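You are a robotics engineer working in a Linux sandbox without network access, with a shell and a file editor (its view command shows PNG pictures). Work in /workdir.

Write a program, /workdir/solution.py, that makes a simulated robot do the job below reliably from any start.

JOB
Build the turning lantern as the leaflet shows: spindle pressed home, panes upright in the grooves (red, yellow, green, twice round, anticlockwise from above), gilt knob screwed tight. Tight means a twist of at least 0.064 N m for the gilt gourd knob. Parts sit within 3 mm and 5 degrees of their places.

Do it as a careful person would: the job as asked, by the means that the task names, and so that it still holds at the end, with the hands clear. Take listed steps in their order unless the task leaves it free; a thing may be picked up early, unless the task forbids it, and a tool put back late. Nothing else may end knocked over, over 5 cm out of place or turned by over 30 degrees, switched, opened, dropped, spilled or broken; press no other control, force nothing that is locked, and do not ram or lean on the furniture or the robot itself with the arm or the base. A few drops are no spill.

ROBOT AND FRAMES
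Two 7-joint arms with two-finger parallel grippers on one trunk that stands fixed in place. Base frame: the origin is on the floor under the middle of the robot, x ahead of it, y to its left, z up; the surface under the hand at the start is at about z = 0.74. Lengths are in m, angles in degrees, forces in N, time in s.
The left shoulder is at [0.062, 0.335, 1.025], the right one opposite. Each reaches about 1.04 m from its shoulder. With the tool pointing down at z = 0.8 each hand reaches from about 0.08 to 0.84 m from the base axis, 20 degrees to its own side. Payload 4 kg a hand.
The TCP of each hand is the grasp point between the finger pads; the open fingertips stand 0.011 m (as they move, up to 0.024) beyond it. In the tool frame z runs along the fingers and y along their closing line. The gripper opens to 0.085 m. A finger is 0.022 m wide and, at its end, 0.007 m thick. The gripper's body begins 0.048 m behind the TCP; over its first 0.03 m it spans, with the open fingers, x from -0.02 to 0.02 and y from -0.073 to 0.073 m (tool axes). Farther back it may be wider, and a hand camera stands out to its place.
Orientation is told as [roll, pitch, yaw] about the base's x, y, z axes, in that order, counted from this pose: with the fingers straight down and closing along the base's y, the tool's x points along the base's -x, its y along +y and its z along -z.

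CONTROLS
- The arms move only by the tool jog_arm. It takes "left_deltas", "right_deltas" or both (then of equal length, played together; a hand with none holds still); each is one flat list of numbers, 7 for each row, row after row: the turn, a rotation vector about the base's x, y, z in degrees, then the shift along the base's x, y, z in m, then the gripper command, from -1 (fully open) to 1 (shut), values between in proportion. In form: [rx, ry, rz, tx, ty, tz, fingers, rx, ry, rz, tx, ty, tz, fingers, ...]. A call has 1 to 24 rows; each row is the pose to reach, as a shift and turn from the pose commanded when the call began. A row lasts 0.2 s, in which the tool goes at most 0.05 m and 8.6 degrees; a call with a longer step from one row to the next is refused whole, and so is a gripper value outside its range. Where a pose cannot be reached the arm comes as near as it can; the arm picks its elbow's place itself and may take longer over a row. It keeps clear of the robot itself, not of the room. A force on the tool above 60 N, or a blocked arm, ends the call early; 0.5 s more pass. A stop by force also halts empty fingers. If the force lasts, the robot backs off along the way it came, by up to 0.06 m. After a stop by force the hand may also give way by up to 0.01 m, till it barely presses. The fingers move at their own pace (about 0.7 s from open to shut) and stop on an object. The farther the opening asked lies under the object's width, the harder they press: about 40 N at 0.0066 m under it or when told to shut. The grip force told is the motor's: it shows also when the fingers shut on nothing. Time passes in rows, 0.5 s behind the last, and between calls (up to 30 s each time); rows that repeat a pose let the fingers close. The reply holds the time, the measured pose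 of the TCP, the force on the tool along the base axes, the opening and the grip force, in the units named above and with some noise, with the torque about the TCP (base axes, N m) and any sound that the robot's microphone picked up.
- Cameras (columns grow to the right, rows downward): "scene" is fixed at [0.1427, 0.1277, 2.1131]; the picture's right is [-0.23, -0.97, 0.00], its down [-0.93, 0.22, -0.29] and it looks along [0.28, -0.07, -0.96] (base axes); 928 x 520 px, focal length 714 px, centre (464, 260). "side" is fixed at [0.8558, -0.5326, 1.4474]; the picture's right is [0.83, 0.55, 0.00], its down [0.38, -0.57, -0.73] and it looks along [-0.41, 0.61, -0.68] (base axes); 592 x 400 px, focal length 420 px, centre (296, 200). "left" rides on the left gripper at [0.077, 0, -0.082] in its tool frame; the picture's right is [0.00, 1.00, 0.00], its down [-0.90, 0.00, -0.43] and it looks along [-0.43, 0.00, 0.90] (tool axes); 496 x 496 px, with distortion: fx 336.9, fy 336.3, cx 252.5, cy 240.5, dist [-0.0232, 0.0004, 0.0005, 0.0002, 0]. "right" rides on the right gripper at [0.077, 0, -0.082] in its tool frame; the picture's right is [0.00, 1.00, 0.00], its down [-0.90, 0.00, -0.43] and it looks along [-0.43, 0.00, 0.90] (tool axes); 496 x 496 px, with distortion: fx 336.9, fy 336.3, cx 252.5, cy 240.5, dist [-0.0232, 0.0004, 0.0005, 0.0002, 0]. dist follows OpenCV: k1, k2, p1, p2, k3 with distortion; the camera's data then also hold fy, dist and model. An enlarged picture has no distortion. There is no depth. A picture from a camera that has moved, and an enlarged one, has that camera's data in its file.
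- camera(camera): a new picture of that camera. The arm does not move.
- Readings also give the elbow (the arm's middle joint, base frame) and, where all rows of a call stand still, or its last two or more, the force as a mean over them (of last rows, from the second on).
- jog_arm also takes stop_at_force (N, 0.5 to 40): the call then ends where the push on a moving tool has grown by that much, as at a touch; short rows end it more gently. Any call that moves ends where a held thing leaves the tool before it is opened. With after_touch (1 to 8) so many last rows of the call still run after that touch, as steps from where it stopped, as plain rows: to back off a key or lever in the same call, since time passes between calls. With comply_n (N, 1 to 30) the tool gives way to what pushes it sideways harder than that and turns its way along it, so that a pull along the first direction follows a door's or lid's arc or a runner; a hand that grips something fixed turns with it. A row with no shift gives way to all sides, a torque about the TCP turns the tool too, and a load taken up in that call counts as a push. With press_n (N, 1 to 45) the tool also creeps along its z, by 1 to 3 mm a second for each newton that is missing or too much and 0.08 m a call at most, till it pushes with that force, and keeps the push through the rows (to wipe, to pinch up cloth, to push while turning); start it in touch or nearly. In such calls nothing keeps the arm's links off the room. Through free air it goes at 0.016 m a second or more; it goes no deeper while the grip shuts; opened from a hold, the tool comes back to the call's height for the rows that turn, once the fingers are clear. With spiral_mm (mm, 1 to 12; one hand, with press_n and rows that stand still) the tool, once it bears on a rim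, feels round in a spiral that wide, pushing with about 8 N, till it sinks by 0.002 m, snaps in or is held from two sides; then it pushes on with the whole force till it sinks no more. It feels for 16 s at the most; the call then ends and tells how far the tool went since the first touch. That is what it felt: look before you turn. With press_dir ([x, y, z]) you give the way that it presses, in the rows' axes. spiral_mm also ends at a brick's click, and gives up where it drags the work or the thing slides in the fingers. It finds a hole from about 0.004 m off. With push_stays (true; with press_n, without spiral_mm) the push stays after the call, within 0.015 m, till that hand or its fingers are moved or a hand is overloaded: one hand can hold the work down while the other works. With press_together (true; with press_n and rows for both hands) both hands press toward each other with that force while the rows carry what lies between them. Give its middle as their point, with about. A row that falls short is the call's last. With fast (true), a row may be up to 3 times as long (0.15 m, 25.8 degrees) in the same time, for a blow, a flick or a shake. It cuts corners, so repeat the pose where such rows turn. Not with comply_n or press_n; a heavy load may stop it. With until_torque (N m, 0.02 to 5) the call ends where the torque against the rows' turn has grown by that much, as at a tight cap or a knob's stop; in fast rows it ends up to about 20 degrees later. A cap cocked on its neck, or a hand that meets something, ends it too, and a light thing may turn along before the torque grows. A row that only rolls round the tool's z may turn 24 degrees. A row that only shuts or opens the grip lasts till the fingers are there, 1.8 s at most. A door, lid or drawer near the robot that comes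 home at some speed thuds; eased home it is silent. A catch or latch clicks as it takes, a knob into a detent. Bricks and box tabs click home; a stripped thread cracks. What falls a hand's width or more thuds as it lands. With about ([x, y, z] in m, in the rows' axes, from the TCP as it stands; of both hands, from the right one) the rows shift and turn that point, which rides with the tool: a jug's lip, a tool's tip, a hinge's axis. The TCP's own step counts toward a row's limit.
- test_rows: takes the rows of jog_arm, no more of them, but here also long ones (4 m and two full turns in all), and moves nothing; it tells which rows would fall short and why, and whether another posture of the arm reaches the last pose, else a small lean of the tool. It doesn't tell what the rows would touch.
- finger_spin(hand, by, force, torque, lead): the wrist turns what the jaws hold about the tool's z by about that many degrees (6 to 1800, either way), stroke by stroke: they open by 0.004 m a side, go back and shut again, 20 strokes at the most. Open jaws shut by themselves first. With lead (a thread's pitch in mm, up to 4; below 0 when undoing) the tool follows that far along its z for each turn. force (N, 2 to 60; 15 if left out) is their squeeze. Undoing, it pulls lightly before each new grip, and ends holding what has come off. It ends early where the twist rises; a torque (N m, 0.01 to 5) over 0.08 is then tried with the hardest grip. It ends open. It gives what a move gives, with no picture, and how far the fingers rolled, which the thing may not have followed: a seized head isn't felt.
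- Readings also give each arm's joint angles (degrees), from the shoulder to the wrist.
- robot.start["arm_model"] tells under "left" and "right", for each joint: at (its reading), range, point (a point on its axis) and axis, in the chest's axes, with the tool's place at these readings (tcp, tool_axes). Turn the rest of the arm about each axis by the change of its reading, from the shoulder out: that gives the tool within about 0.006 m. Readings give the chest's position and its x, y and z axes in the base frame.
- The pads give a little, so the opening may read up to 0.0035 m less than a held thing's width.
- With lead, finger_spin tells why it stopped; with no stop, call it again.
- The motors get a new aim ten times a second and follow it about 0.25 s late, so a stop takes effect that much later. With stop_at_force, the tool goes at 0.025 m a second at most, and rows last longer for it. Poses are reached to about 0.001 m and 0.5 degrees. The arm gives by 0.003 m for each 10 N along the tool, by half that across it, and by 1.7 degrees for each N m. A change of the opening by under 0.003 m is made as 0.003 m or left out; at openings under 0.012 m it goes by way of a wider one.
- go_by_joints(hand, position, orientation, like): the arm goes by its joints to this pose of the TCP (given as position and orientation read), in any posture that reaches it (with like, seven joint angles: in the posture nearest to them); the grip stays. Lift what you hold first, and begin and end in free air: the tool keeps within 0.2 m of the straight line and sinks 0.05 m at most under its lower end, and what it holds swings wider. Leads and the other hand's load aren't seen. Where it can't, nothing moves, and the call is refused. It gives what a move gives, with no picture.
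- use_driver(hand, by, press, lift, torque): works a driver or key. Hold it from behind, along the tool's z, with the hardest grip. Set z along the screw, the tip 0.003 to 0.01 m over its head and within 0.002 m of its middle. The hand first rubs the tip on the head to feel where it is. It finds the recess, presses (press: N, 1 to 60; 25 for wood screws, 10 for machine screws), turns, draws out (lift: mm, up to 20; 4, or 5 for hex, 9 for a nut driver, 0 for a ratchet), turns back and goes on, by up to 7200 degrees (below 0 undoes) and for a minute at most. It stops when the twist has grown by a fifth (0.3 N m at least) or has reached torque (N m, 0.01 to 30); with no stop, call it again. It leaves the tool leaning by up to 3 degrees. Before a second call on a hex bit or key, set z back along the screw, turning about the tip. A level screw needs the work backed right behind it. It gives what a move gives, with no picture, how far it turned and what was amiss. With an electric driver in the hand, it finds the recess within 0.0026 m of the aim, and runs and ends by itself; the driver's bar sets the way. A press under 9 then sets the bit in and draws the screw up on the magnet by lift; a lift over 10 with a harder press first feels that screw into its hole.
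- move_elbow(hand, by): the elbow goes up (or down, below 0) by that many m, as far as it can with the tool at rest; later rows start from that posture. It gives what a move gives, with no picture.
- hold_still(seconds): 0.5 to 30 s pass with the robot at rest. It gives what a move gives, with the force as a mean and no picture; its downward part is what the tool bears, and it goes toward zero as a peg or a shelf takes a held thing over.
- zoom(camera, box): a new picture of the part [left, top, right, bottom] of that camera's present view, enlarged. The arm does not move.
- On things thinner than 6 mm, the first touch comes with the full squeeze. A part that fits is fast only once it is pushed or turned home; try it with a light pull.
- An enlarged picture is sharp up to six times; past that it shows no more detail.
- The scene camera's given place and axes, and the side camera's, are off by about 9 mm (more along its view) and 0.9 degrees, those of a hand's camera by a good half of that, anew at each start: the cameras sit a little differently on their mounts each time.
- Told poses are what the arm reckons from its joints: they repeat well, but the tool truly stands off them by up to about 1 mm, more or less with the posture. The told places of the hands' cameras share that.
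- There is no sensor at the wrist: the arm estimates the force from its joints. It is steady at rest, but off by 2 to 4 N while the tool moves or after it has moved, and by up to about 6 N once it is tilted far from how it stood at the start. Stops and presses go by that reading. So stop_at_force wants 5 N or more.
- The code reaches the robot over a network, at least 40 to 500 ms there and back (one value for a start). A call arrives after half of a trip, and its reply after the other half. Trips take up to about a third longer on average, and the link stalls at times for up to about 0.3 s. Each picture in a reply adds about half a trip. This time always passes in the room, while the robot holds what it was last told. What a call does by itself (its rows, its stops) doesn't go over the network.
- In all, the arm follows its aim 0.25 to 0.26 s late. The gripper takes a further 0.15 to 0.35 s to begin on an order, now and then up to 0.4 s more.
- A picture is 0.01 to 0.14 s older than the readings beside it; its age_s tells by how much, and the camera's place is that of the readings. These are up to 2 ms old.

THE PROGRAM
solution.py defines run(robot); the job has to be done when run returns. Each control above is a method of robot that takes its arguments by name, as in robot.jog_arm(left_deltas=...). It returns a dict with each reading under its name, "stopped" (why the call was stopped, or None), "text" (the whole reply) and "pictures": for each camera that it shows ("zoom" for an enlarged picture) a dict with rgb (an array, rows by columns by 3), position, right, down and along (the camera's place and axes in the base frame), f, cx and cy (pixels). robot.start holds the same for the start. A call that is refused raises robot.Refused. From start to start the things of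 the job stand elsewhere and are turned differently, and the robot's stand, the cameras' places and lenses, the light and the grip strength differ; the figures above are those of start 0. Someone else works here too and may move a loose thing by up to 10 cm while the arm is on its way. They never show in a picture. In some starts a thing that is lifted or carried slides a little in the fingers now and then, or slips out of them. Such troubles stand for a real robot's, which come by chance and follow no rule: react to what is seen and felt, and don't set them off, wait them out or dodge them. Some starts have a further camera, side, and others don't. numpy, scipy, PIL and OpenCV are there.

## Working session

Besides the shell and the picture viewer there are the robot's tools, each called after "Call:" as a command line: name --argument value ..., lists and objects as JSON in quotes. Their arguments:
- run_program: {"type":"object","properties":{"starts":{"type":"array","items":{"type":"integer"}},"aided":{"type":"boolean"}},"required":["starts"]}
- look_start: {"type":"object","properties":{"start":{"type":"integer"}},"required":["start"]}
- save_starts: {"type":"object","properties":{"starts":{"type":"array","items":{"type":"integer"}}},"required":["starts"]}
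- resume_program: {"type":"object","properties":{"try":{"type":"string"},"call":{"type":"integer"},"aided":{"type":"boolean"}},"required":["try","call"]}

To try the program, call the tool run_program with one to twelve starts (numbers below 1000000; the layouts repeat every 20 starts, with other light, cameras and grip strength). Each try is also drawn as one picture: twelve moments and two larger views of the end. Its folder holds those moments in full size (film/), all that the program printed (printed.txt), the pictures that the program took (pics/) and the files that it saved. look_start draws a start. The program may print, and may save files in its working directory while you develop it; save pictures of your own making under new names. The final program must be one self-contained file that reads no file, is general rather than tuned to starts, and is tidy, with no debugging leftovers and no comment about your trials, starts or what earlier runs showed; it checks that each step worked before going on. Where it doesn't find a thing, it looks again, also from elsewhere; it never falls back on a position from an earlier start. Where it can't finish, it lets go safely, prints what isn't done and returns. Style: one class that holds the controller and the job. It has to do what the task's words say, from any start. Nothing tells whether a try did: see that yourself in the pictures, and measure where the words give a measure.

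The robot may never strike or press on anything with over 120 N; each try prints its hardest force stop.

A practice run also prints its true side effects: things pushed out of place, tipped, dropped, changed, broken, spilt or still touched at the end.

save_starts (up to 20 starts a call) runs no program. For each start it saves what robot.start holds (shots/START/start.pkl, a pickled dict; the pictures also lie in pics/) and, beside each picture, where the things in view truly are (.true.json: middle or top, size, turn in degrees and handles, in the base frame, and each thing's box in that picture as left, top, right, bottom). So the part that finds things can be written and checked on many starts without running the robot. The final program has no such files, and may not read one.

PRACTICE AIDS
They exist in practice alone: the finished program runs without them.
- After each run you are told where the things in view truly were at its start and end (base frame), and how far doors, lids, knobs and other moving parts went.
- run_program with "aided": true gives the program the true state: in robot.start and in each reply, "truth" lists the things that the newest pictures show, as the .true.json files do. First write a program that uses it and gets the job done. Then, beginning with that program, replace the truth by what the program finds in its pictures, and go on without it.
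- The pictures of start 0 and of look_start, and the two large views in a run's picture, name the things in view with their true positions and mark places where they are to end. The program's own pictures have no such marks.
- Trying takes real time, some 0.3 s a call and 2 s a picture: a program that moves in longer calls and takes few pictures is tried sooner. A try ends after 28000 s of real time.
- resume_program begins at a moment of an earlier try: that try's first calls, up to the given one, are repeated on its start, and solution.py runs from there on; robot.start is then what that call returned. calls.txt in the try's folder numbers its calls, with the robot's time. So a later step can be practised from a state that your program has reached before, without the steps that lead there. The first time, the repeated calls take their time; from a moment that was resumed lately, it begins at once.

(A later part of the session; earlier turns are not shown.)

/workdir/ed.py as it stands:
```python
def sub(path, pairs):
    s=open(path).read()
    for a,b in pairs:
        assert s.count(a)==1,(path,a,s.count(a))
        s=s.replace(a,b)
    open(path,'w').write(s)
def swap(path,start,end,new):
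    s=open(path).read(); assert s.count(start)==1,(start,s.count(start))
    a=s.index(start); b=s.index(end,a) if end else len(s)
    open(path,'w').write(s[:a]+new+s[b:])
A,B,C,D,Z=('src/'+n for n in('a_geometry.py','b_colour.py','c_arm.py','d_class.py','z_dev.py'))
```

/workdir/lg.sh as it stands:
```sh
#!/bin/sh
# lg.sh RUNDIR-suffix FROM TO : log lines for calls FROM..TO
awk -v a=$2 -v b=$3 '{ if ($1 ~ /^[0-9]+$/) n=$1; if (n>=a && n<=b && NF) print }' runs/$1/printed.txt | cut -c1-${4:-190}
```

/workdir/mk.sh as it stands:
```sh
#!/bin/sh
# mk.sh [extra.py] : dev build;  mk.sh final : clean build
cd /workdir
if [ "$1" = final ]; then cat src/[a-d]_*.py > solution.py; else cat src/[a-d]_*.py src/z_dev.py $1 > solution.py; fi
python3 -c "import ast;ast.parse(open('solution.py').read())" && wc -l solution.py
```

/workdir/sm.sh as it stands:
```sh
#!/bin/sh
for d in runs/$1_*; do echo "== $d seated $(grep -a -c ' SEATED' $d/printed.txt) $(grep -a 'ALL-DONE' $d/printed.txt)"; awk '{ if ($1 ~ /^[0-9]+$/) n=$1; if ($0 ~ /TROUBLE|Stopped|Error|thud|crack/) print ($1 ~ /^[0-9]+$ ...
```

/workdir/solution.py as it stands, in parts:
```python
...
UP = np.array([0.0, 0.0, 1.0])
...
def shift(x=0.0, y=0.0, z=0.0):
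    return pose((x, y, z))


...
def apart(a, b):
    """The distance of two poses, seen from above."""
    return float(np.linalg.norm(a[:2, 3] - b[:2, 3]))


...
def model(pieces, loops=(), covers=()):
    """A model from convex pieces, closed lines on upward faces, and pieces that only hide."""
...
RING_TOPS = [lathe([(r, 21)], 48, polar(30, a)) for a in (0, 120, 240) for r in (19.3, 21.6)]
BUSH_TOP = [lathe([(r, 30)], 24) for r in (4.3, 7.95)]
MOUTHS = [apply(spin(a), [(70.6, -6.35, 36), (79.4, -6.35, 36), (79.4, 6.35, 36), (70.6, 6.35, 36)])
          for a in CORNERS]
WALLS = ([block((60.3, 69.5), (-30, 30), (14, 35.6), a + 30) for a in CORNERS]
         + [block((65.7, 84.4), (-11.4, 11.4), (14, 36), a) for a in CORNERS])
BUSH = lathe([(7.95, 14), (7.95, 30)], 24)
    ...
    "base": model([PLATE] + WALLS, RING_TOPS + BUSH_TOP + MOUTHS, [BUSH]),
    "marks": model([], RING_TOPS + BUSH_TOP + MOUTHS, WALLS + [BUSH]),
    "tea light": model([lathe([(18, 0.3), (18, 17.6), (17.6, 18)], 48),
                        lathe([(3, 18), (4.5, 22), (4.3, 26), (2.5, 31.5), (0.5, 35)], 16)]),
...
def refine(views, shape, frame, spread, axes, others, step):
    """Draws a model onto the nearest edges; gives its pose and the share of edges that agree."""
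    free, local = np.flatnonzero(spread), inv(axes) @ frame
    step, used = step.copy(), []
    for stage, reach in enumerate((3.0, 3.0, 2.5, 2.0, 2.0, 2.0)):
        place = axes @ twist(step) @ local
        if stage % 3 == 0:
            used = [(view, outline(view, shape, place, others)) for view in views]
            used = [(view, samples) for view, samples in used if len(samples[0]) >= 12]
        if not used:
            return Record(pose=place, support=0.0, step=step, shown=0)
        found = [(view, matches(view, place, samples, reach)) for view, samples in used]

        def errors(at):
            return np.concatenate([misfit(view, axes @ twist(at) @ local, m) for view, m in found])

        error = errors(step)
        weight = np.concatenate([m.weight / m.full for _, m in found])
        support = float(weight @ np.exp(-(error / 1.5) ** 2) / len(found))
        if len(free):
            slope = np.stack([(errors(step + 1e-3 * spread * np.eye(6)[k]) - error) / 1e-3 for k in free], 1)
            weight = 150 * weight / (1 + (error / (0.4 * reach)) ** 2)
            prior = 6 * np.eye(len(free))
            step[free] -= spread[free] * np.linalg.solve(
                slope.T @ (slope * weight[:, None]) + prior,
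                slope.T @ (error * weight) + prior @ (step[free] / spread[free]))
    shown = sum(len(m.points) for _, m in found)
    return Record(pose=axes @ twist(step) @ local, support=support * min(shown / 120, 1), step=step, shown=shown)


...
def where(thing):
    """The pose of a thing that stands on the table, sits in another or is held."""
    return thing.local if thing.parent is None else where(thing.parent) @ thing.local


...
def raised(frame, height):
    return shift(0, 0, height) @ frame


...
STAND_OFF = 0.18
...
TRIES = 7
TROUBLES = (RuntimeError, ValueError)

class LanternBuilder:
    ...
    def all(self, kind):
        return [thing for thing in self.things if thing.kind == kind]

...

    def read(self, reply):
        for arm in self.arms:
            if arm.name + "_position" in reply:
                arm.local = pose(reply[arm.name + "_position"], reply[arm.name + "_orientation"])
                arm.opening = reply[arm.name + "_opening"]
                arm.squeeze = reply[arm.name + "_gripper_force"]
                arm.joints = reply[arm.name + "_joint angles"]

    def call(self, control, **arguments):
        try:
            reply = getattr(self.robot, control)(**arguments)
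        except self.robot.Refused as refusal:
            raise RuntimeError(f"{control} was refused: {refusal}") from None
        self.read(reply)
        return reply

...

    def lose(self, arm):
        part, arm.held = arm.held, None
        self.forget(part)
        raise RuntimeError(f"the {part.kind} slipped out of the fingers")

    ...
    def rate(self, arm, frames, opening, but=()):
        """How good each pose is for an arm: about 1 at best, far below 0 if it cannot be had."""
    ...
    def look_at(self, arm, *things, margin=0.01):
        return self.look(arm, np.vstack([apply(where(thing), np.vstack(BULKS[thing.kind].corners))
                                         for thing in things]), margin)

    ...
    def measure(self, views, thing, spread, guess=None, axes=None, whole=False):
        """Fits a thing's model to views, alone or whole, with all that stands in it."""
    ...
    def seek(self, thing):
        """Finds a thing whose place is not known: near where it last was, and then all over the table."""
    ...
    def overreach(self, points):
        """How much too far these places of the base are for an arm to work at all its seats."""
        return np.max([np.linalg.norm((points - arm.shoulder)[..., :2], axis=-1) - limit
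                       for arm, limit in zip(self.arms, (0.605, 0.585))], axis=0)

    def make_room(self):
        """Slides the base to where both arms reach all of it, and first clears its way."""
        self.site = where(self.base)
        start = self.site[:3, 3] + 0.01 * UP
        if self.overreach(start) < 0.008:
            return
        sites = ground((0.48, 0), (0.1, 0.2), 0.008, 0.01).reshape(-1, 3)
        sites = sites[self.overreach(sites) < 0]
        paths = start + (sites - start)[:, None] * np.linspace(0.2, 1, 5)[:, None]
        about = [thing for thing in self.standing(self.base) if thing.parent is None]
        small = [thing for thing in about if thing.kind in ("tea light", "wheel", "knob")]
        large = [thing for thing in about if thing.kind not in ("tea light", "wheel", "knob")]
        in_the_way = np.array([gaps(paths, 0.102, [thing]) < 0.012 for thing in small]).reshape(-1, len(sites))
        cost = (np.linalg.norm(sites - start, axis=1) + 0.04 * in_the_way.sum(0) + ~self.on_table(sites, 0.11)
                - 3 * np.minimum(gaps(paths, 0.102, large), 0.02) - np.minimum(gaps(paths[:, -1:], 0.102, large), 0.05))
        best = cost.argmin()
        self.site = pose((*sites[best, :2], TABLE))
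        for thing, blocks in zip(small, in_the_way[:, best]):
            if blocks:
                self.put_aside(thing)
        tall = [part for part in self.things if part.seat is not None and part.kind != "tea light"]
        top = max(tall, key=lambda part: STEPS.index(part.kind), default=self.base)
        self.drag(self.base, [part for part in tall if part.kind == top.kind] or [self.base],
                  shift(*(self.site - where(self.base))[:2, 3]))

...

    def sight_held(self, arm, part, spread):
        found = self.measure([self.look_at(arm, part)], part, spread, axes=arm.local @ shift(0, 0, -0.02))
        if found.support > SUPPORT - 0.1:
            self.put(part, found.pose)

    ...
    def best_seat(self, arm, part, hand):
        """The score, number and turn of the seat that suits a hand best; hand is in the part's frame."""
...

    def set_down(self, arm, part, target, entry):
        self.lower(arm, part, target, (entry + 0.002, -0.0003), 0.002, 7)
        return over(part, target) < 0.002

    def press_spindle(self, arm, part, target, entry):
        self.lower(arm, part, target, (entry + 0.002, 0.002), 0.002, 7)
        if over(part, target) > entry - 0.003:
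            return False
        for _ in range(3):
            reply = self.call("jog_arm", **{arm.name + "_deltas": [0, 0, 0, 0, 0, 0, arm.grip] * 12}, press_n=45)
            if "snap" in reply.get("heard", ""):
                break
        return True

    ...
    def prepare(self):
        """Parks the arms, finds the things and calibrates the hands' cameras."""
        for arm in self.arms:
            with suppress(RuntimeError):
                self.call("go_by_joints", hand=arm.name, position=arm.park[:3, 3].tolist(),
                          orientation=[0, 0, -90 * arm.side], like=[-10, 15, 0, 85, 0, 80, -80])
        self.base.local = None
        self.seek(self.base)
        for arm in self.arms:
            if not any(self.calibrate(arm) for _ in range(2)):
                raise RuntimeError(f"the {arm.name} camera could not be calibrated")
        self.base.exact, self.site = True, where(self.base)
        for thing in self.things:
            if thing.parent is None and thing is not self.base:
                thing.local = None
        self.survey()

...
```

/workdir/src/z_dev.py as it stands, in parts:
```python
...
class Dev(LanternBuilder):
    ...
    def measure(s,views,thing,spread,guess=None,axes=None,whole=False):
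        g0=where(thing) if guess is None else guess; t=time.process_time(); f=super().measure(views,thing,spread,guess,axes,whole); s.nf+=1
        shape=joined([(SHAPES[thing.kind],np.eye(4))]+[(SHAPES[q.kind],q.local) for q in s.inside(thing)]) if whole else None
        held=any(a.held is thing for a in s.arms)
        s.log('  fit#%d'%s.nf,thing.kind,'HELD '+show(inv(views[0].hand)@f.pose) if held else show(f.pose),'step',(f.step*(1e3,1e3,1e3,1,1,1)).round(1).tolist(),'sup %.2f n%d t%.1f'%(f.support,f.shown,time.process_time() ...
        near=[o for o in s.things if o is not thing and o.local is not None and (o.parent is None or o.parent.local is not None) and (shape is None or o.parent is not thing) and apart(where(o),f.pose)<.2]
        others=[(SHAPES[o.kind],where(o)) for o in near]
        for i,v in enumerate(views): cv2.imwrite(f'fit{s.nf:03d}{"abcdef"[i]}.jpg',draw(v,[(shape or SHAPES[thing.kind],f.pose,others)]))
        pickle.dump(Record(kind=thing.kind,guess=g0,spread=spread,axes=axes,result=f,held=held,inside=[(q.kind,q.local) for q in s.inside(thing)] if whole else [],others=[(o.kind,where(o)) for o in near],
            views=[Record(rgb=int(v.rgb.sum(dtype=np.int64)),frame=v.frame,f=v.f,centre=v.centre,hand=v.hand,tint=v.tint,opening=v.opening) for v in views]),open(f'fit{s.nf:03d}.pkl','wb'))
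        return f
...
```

```bash
cd /workdir && ./sm.sh 036; grep -n "TROUBLE\|ALL-DONE" runs/036_start60/printed.txt; ./lg.sh 036_start60 121 136 200
```

```text
== runs/036_start60 seated 13  392 1024.4 ALL-DONE
350: 392 1024.4 ALL-DONE
 121  282.5   jog l 2  [337.9 -69.4 797.0|0.0 -15.2 -0.4] w44.8 g0 F [-0.1, -0.7, 0.4] [33, 50, -49, 105, 68, 55, 62] 
 122  284.7   jog l 7 {'stop_at_force': 9} [344.9 -68.5 772.3|-0.1 -14.8 -0.4] w44.8 g0 F [-0.3, 0.3, 0.4] [33, 53, -48, 105, 71, 53, 61] 
 123  286.9   jog l 2  [344.9 -68.5 772.3|-0.1 -14.8 -0.4] w28.0 g29 F [-0.2, 0.2, 0.4] [33, 53, -48, 105, 71, 53, 61] 
 124  288.7   jog l 5  [345.2 -68.5 796.8|-0.1 -14.8 -0.4] w28.0 g28 F [-0.2, -0.2, -2.2] [32, 51, -49, 104, 68, 55, 64] 
 125  294.4   jog l 22  [529.1 44.5 922.6|-36.2 -5.9 132.2] w28.0 g28 F [-1.8, -1.1, 0.0] [40, 44, -19, 78, 50, 78, -25] 
 126  299.3   jog l 21  [683.9 139.7 802.3|1.0 59.7 -119.2] w28.0 g29 F [-0.9, -1.4, -0.6] [45, 72, 11, 57, 50, 74, -126] 
 127  304.3   jog l 21 {'stop_at_force': 7} [684.3 138.6 763.5|-0.1 60.2 -120.1] w28.0 g29 F [0.1, -0.8, 0.8] [45, 77, 12, 54, 50, 74, -127] 
 128  305.8   jog l 2  [684.3 138.6 763.6|-0.1 60.2 -120.1] w40.0 g0 F [0.3, -0.9, 0.9] [45, 77, 12, 54, 50, 74, -127] 
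 129  307.0   jog l 2  [664.5 105.1 785.7|0.0 60.2 -120.1] w40.0 g0 F [-0.3, -1.7, 1.3] [48, 75, 11, 53, 48, 78, -126] 
 130  310.1   jog l 12  [687.7 160.4 902.9|-0.3 0.0 -76.3] w85.3 g0 F [-0.7, -0.3, 0.7] j3 -11 j7 -122 
 131  310.1   fit#61 knob [688.5 142.2 754.5|-78.2 90.0 0.0] step [5.6, 1.3, 0.0, 0.0, 0.0, 6.2] sup 0.23 n447 t0.4
 131  310.1   fit#62 knob [688.1 143.3 758.3|180.0 66.3 -105.9] step [5.5, 1.3, 0.0, 0.0, 0.0, 2.1] sup 0.23 n491 t0.3
 131  310.1   fit#63 knob [690.6 148.5 740.0|0.0 0.0 0.0] step [0.1, -0.5, 0.0, 0.0, 0.0, 0.0] sup 0.68 n500 t0.2
 132  316.7   jog l 20  [583.3 245.6 927.4|0.1 -0.1 179.7] w30.4 g0 F [0.3, 0.6, 0.1] j3 -36 j7 -27 
 133  316.7   fit#64 post [582.8 243.6 746.0|0.1 -0.2 -90.0] step [0.0, -0.8, 0.0, 0.1, -0.2, 0.2] sup 0.85 n500 t0.5
 134  318.7   jog l 2  [583.8 245.4 920.4|0.1 -0.1 179.7] w30.4 g0 F [-1.6, -0.7, 1.7] j3 -36 j7 -27 
 135  321.7   jog l 11 {'stop_at_force': 9} [582.0 245.3 872.4|0.1 -0.1 -179.8] w30.4 g0 F [0.3, 0.0, 0.0] j3 -34 j7 -29 
 136  323.3   jog l 2  [582.0 245.2 872.6|-0.3 0.1 -179.8] w14.8 g23 F [0.5, 0.1, 0.1] j3 -34 j7 -30 
```

```bash
cd /workdir && ./mk.sh final && awk 'length>120{print length": "NR": "$0}' solution.py; python3 -m pyflakes solution.py 2>&1 | head; python3 - <<'E'
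import re,ast
s=open('solution.py').read()
t=ast.parse(s)
names=[]
for n in ast.walk(t):
    if isinstance(n,(ast.FunctionDef,ast.ClassDef)): names.append(n.name)
for n in t.body:
    if isinstance(n,ast.Assign):
        for x in ast.walk(n.targets[0]):
            if isinstance(x,ast.Name): names.append(x.id)
print('used once:',[n for n in names if len(re.findall(r'\b'+n+r'\b',s))<2])
print('no doc:',[n.name for n in ast.walk(t) if isinstance(n,ast.FunctionDef) and not ast.get_docstring(n) and n.end_lineno-n.lineno>2])
# unused args / locals
for f in ast.walk(t):
    if isinstance(f,ast.FunctionDef):
        loads={x.id for x in ast.walk(f) if isinstance(x,ast.Name) and isinstance(x.ctx,ast.Load)}
        st={x.id for x in ast.walk(f) if isinstance(x,ast.Name) and isinstance(x.ctx,ast.Store)}|{a.arg for a in f.args.args}
        u=st-loads-{'_','self'}
        if u: print(f.name,u)
for k in ('marks','"seen"','"solid"','"painted"','.shown','.step','arm.mount','.wrong','.exact'): print(k,s.count(k))
E
```

```text
2032 solution.py
123: 1238:         sightings = [(score - 0.25 * sum(apart(frame, place) < 0.025 for thing in self.all(kind) for place in thing.wrong),
123: 1394:         """Looks from four sides for a part that has fallen near a place, and may lie anyhow; tells whether it is there."""
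130: 1694:                         self.rate(arm, shift(*share * way + 0.005 * flat * UP) @ hands, opening, but=[part] * (flat or share > 0))
129: 1717:             for arm, hands in ((giver, frames), (taker, frames @ relative), (taker, frames @ relative @ shift(0, 0, STAND_OFF))):
126: 1723:         apt = (giver.side * frames[:, 1, 2] > 0.3) & (taker.side * (frames @ relative)[:, 1, 2] > 0.3) & (frames[:, 2, 2] > 0)
122: 1774:                 choices.append((score + self.best_seat(arm, part, hand)[0] + 2 * arm.side * where(part)[1, 3], arm, plan))
124: 1803:                 seen = self.measure([close, wide], post, (0.3, 0.3, 0, 1.5, 1.5, 1.5), axes=where(post) @ shift(0, 0, 0.01))
121: 1930:             found = self.measure([self.look_at(arm, part, margin=0.01 + 2 * height)], part, spread, raised(seat, height))
122: 1993:             if arm.held is not None and not (keep and arm.held.usual and self.overreach(where(self.base)[:3, 3]) < 0.008):
python3.13: No module named pyflakes
used once: ['run', '__init__']
no doc: ['score', '__init__', 'read', 'call', 'lose', 'sight_held', 'press_spindle', 'errors', 'score']
spot {'score'}
marks 10
"seen" 8
"solid" 8
"painted" 2
.shown 0
.step 1
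arm.mount 2
.wrong 2
.exact 5
```

```bash
cd /workdir && python3 - <<'E'
from ed import *
sub(A,[('''    "marks": model([], RING_TOPS + BUSH_TOP + MOUTHS, WALLS + [BUSH]),
''',''),
('return Record(pose=place, support=0.0, step=step, shown=0)','return Record(pose=place, support=0.0, step=step)'),
('support=support * min(shown / 120, 1), step=step, shown=shown)','support=support * min(shown / 120, 1), step=step)')])
sub(Z,[("'sup %.2f n%d t%.1f'%(f.support,f.shown,time.process_time()-t)","'sup %.2f t%.1f'%(f.support,time.process_time()-t)")])
sub(D,[
('''        sightings = [(score - 0.25 * sum(apart(frame, place) < 0.025 for thing in self.all(kind) for place in thing.wrong),
                      frame, kind) for score, frame, kind in sightings]
''','''        vain = [(thing.kind, place) for thing in self.things for place in thing.wrong]
        sightings = [(score - 0.25 * sum(name == kind and apart(frame, place) < 0.025 for name, place in vain),
                      frame, kind) for score, frame, kind in sightings]
'''),
('''"""Looks from four sides for a part that has fallen near a place, and may lie anyhow; tells whether it is there."""''',
 '''"""Looks from four sides for a part that may lie anyhow near a place; tells whether it is there."""'''),
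('''                for arm in self.arms:
                    scores = 3 * hands[:, 2, 2] + np.min([
                        self.rate(arm, shift(*share * way + 0.005 * flat * UP) @ hands, opening, but=[part] * (flat or share > 0))
                        for share in (0, 0.5, 1)], axis=0)
''','''                stages = [(shift(*share * way + 0.005 * flat * UP) @ hands, [part] * (flat or share > 0))
                          for share in (0, 0.5, 1)]
                for arm in self.arms:
                    scores = 3 * hands[:, 2, 2] + np.min([self.rate(arm, frames, opening, but)
                                                          for frames, but in stages], axis=0)
'''),
('''            for arm, hands in ((giver, frames), (taker, frames @ relative), (taker, frames @ relative @ shift(0, 0, STAND_OFF))):
''','''            taking = frames @ relative
            for arm, hands in ((giver, frames), (taker, taking), (taker, taking @ shift(0, 0, STAND_OFF))):
'''),
('''        apt = (giver.side * frames[:, 1, 2] > 0.3) & (taker.side * (frames @ relative)[:, 1, 2] > 0.3) & (frames[:, 2, 2] > 0)
''','''        apt = ((giver.side * frames[:, 1, 2] > 0.3) & (taker.side * (frames @ relative)[:, 1, 2] > 0.3)
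               & (frames[:, 2, 2] > 0))
'''),
('''                choices.append((score + self.best_seat(arm, part, hand)[0] + 2 * arm.side * where(part)[1, 3], arm, plan))
''','''                score += self.best_seat(arm, part, hand)[0] + 2 * arm.side * where(part)[1, 3]
                choices.append((score, arm, plan))
'''),
('''                seen = self.measure([close, wide], post, (0.3, 0.3, 0, 1.5, 1.5, 1.5), axes=where(post) @ shift(0, 0, 0.01))
''','''                tenon = where(post) @ shift(0, 0, 0.01)
                seen = self.measure([close, wide], post, (0.3, 0.3, 0, 1.5, 1.5, 1.5), axes=tenon)
'''),
('''            found = self.measure([self.look_at(arm, part, margin=0.01 + 2 * height)], part, spread, raised(seat, height))
''','''            view = self.look_at(arm, part, margin=0.01 + 2 * height)
            found = self.measure([view], part, spread, raised(seat, height))
'''),
('''            if arm.held is not None and not (keep and arm.held.usual and self.overreach(where(self.base)[:3, 3]) < 0.008):
''','''            if arm.held is not None and not (keep and arm.held.usual and self.base_in_reach()):
'''),
('''    def make_room(self):
''','''    def base_in_reach(self):
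        return self.overreach(where(self.base)[:3, 3]) < 0.008

    def make_room(self):
'''),
('''        start = self.site[:3, 3] + 0.01 * UP
        if self.overreach(start) < 0.008:
            return
''','''        if self.base_in_reach():
            return
        start = self.site[:3, 3] + 0.01 * UP
'''),
('''    def read(self, reply):
''','''    def read(self, reply):
        """Notes the arms' readings."""
'''),
('''    def call(self, control, **arguments):
''','''    def call(self, control, **arguments):
        """Works one of the robot's controls; gives its reply."""
'''),
('''    def lose(self, arm):
''','''    def lose(self, arm):
        """Notes that a hand has lost its part, and ends the step."""
'''),
('''    def sight_held(self, arm, part, spread):
''','''    def sight_held(self, arm, part, spread):
        """Measures a part that is being handed over, with this arm's camera."""
'''),
('''    def set_down(self, arm, part, target, entry):
''','''    def set_down(self, arm, part, target, entry):
        """Lowers a part into its seat; tells whether it got there."""
'''),
('''    def press_spindle(self, arm, part, target, entry):
''','''    def press_spindle(self, arm, part, target, entry):
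        """Sets the spindle in its bush and presses it home; tells whether it went in."""
'''),
])
E
grep -n '"marks"' src/*.py; ./mk.sh final && awk 'length>120{print length": "NR": "$0}' solution.py; grep -n "spindle" runs/035_start6[0-3]/printed.txt | grep -v "fit#" | head -20; grep -n -A3 "press_n" runs/035_start6[0-3]/printed.txt | cut -c1-230 | head -50
```

```text
2047 solution.py
runs/035_start60/printed.txt:100:  78  187.4 INSTALL spindle
runs/035_start60/printed.txt:124:  98  231.2 SEATED spindle 0
runs/035_start61/printed.txt:98:  77  161.9 INSTALL spindle
runs/035_start61/printed.txt:129: 104  218.9 SEATED spindle 0
runs/035_start62/printed.txt:101:  80  178.3 INSTALL spindle
runs/035_start62/printed.txt:150: 122  259.1 SEATED spindle 0
runs/035_start63/printed.txt:99:  78  168.6 INSTALL spindle
runs/035_start63/printed.txt:131: 106  225.4 SEATED spindle 0
runs/035_start60/printed.txt:119:  95  227.6   jog l 12 {'press_n': 45} [481.8 5.8 809.2|0.1 0.2 -122.7] w6.0 g27 F [-10.8, 9.3, 45.0] j3 -21 j7 -110 
runs/035_start60/printed.txt-120-  95  227.6      {'heard': 'snap'}
runs/035_start60/printed.txt-121-  96  230.0   jog l 2  [481.7 6.8 809.3|0.0 0.2 -122.7] w18.1 g0 F [0.4, -0.9, -0.3] j3 -21 j7 -110 
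runs/035_start60/printed.txt-122-  97  231.2   jog l 2  [481.2 6.2 828.8|-0.2 0.1 -122.7] w18.1 g0 F [0.4, -0.9, -2.2] j3 -22 j7 -109 
--
runs/035_start61/printed.txt:124: 101  215.7   jog l 12 {'press_n': 45} [550.3 -22.6 810.2|0.1 0.4 -143.9] w6.0 g40 F [-14.1, 8.2, 44.0] j3 3 j7 -69 
runs/035_start61/printed.txt-125- 101  215.7      {'heard': 'snap'}
runs/035_start61/printed.txt-126- 102  217.9   jog l 2  [550.4 -22.4 810.2|-0.1 0.3 -143.9] w18.0 g0 F [0.4, -1.3, 0.7] j3 3 j7 -70 
runs/035_start61/printed.txt-127- 103  218.9   jog l 2  [550.9 -22.1 827.2|-0.1 0.3 -143.9] w18.0 g0 F [-0.7, -0.9, 0.6] j3 3 j7 -69 
--
runs/035_start62/printed.txt:145: 119  256.0   jog l 12 {'press_n': 45} [551.4 -18.1 810.3|0.5 -0.2 -86.5] w6.0 g35 F [-13.1, 12.2, 44.4] j3 -15 j7 -138 
runs/035_start62/printed.txt-146- 119  256.0      {'heard': 'snap'}
runs/035_start62/printed.txt-147- 120  258.2   jog l 2  [551.4 -17.7 810.3|0.1 -0.1 -86.6] w18.0 g0 F [-0.2, 0.7, -0.6] j3 -15 j7 -137 
runs/035_start62/printed.txt-148- 121  259.1   jog l 2  [550.7 -16.8 823.9|0.1 -0.1 -86.5] w18.0 g0 F [-0.7, -0.7, -0.4] j3 -15 j7 -137 
--
runs/035_start63/printed.txt:126: 103  222.3   jog l 12 {'press_n': 45} [551.1 -24.1 810.3|-0.4 0.6 -138.3] w6.1 g30 F [-11.8, 11.9, 44.6] j3 8 j7 -72 
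runs/035_start63/printed.txt-127- 103  222.3      {'heard': 'snap'}
runs/035_start63/printed.txt-128- 104  224.5   jog l 2  [550.9 -23.7 810.3|-0.2 0.5 -138.3] w17.9 g0 F [0.9, 1.8, 0.0] j3 8 j7 -72 
runs/035_start63/printed.txt-129- 105  225.4   jog l 2  [550.9 -23.7 825.9|-0.7 0.5 -138.3] w17.9 g0 F [-0.8, 1.0, -0.2] j3 9 j7 -72 
```

```bash
cd /workdir && for d in runs/019_* runs/020_* runs/025_* runs/035_*; do echo "$(basename $d) press=$(grep -c "press_n': 45" $d/printed.txt) snap=$(grep -c "snap" $d/printed.txt)"; done | awk '{print $2,$3}' | sort | uniq -c; head -c 1500 runs/035_start61/calls.txt; grep -n "finger_spin" runs/035_start61/calls.txt | cut -c1-400; ls runs/035_start61 | grep -v "^fit\|^state"
```

```text
      1 press=0 snap=0
      1 press=0 snap=1
     40 press=1 snap=1
1 11.8 s go_by_joints
2 15.9 s go_by_joints
3 16.0 s camera
4 16.2 s zoom
5 16.4 s zoom
6 29.7 s jog_arm
7 29.8 s zoom
8 34.0 s jog_arm
9 34.0 s zoom
10 38.2 s jog_arm
11 38.5 s zoom
12 42.9 s jog_arm
13 43.0 s zoom
14 45.7 s jog_arm
15 45.8 s zoom
16 52.0 s jog_arm
17 54.8 s jog_arm
18 57.8 s jog_arm
19 57.9 s zoom
20 60.7 s jog_arm
21 60.7 s zoom
22 65.1 s jog_arm
23 65.2 s zoom
24 69.3 s jog_arm
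25 69.3 s zoom
26 73.5 s jog_arm
27 73.6 s zoom
28 79.9 s jog_arm
29 82.7 s jog_arm
30 82.8 s camera
31 83.1 s zoom
32 83.2 s zoom
33 95.0 s jog_arm
34 95.1 s zoom
35 96.7 s jog_arm
36 98.8 s jog_arm
37 100.4 s jog_arm
38 102.0 s jog_arm
39 106.3 s jog_arm
40 107.5 s jog_arm
41 107.6 s zoom
42 108.0 s zoom
43 110.0 s jog_arm
44 112.2 s jog_arm
45 113.6 s jog_arm
46 114.5 s jog_arm
47 114.6 s zoom
48 117.9 s jog_arm
49 118.0 s zoom
50 119.5 s jog_arm
51 121.7 s jog_arm
52 123.8 s jog_arm
53 125.4 s jog_arm
54 129.5 s jog_arm
55 130.5 s jog_arm
56 130.6 s zoom
57 131.1 s zoom
58 133.0 s jog_arm
59 135.2 s jog_arm
60 136.8 s jog_arm
61 137.9 s jog_arm
62 138.1 s zoom
63 141.5 s jog_arm
64 141.6 s zoom
65 143.1 s jog_arm
66 145.3 s jog_arm
67 147.4 s jog_arm
68 149.0 s jog_arm
69 152.7 s jog_arm
70 153.9 s jog_arm
71 154.0 s zoom
72 154.6 s zoom
73 156.6 s jog_arm
74 158.8 s jog_arm
75 160.2 s jog_arm
76 161.9 s jog_arm
77 162.0 s zoom
78 165.9 s jog_arm
79 170.7 s jog_arm
80 170.8 s zoom
81 172.2 s jog_arm
82 174.0 s jog_arm
83 175.6 s jog_arm
84 180.6 s jog_arm
85 182.0 s jog_arm
86 395:395 811.3 s finger_spin
400:400 848.7 s finger_spin
404:404 885.0 s finger_spin
408:408 920.9 s finger_spin
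412:412 956.9 s finger_spin
416:416 993.0 s finger_spin
420:420 1008.1 s finger_spin
calls.txt
film
film.png
pics
printed.txt
solution.py
```

```bash
cd /workdir && grep -n -i "trial\|debug\|start 0\|earlier\|todo\|print(\|open(\|pickle\|import " solution.py; grep -n "#" solution.py | grep -v "\-\-\-\-"; cp solution.py /tmp/final_candidate_1.py; md5sum solution.py
```

```text
8:from contextlib import suppress
9:from types import SimpleNamespace as Record
11:import cv2
12:import numpy as np
13:from scipy.ndimage import map_coordinates
14:from scipy.optimize import least_squares
15:from scipy.spatial import ConvexHull
16:from scipy.spatial.transform import Rotation
2031:            print(f"Stopped, as {trouble}. Not done: {', '.join(left + ['screwing the knob tight'])}.")
240:# Simpler and slightly larger models, to keep clear of.
257:# Places in the racks (the rows nearest to the robot first) and in the lantern.
587:# The ways a part may rest: its template, its pose in the template's frame, and how far off that may be.
598:# For the search after a fall: the colour that gives a part away, and the things that do not have it.
969:# How high over its seat a part is held for a look, and how high it may first touch (mm).
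973:WIDE = 0.06  # A grip wider than this takes a pane by its edges: gently, and with the fingertips well down.
864410b7b9656ed56d9a0d0ab0801d55  solution.pygrep: warning: stray \ before -
grep: warning: stray \ before -
grep: warning: stray \ before -
```

```bash
cd /workdir && grep -n "map_coordinates" src/*.py; python3 - <<'E'
from ed import *
s=open(A).read()
if sum(open(p).read().count('map_coordinates') for p in (A,B,C,D))==1: sub(A,[('from scipy.ndimage import map_coordinates\n','')])
sub(D,[('''        self.base.local = None
        self.seek(self.base)
''','''        self.base.local, self.base.exact = None, False
        self.seek(self.base)
'''),('TROUBLES = (RuntimeError, ValueError)','TROUBLES = (RuntimeError, ValueError, TypeError, IndexError)')])
E
./mk.sh final && python3 -c "import solution" && python3 t_pd.py 2>&1 | grep target; cp solution.py /tmp/final_candidate_1.py; md5sum solution.py; rm -rf __pycache__
```

```text
src/a_geometry.py:13:from scipy.ndimage import map_coordinates
2046 solution.py
target [658.9 113.7 763.3|0.1 59.7 -119.8]
target [330.0 -215.9 756.3|0.3 74.7 30.4]
target [346.5 -196.7 772.1|-0.1 -15.3 -149.9]
4e91c0b278549942082286a321b7ddd3  solution.py
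```

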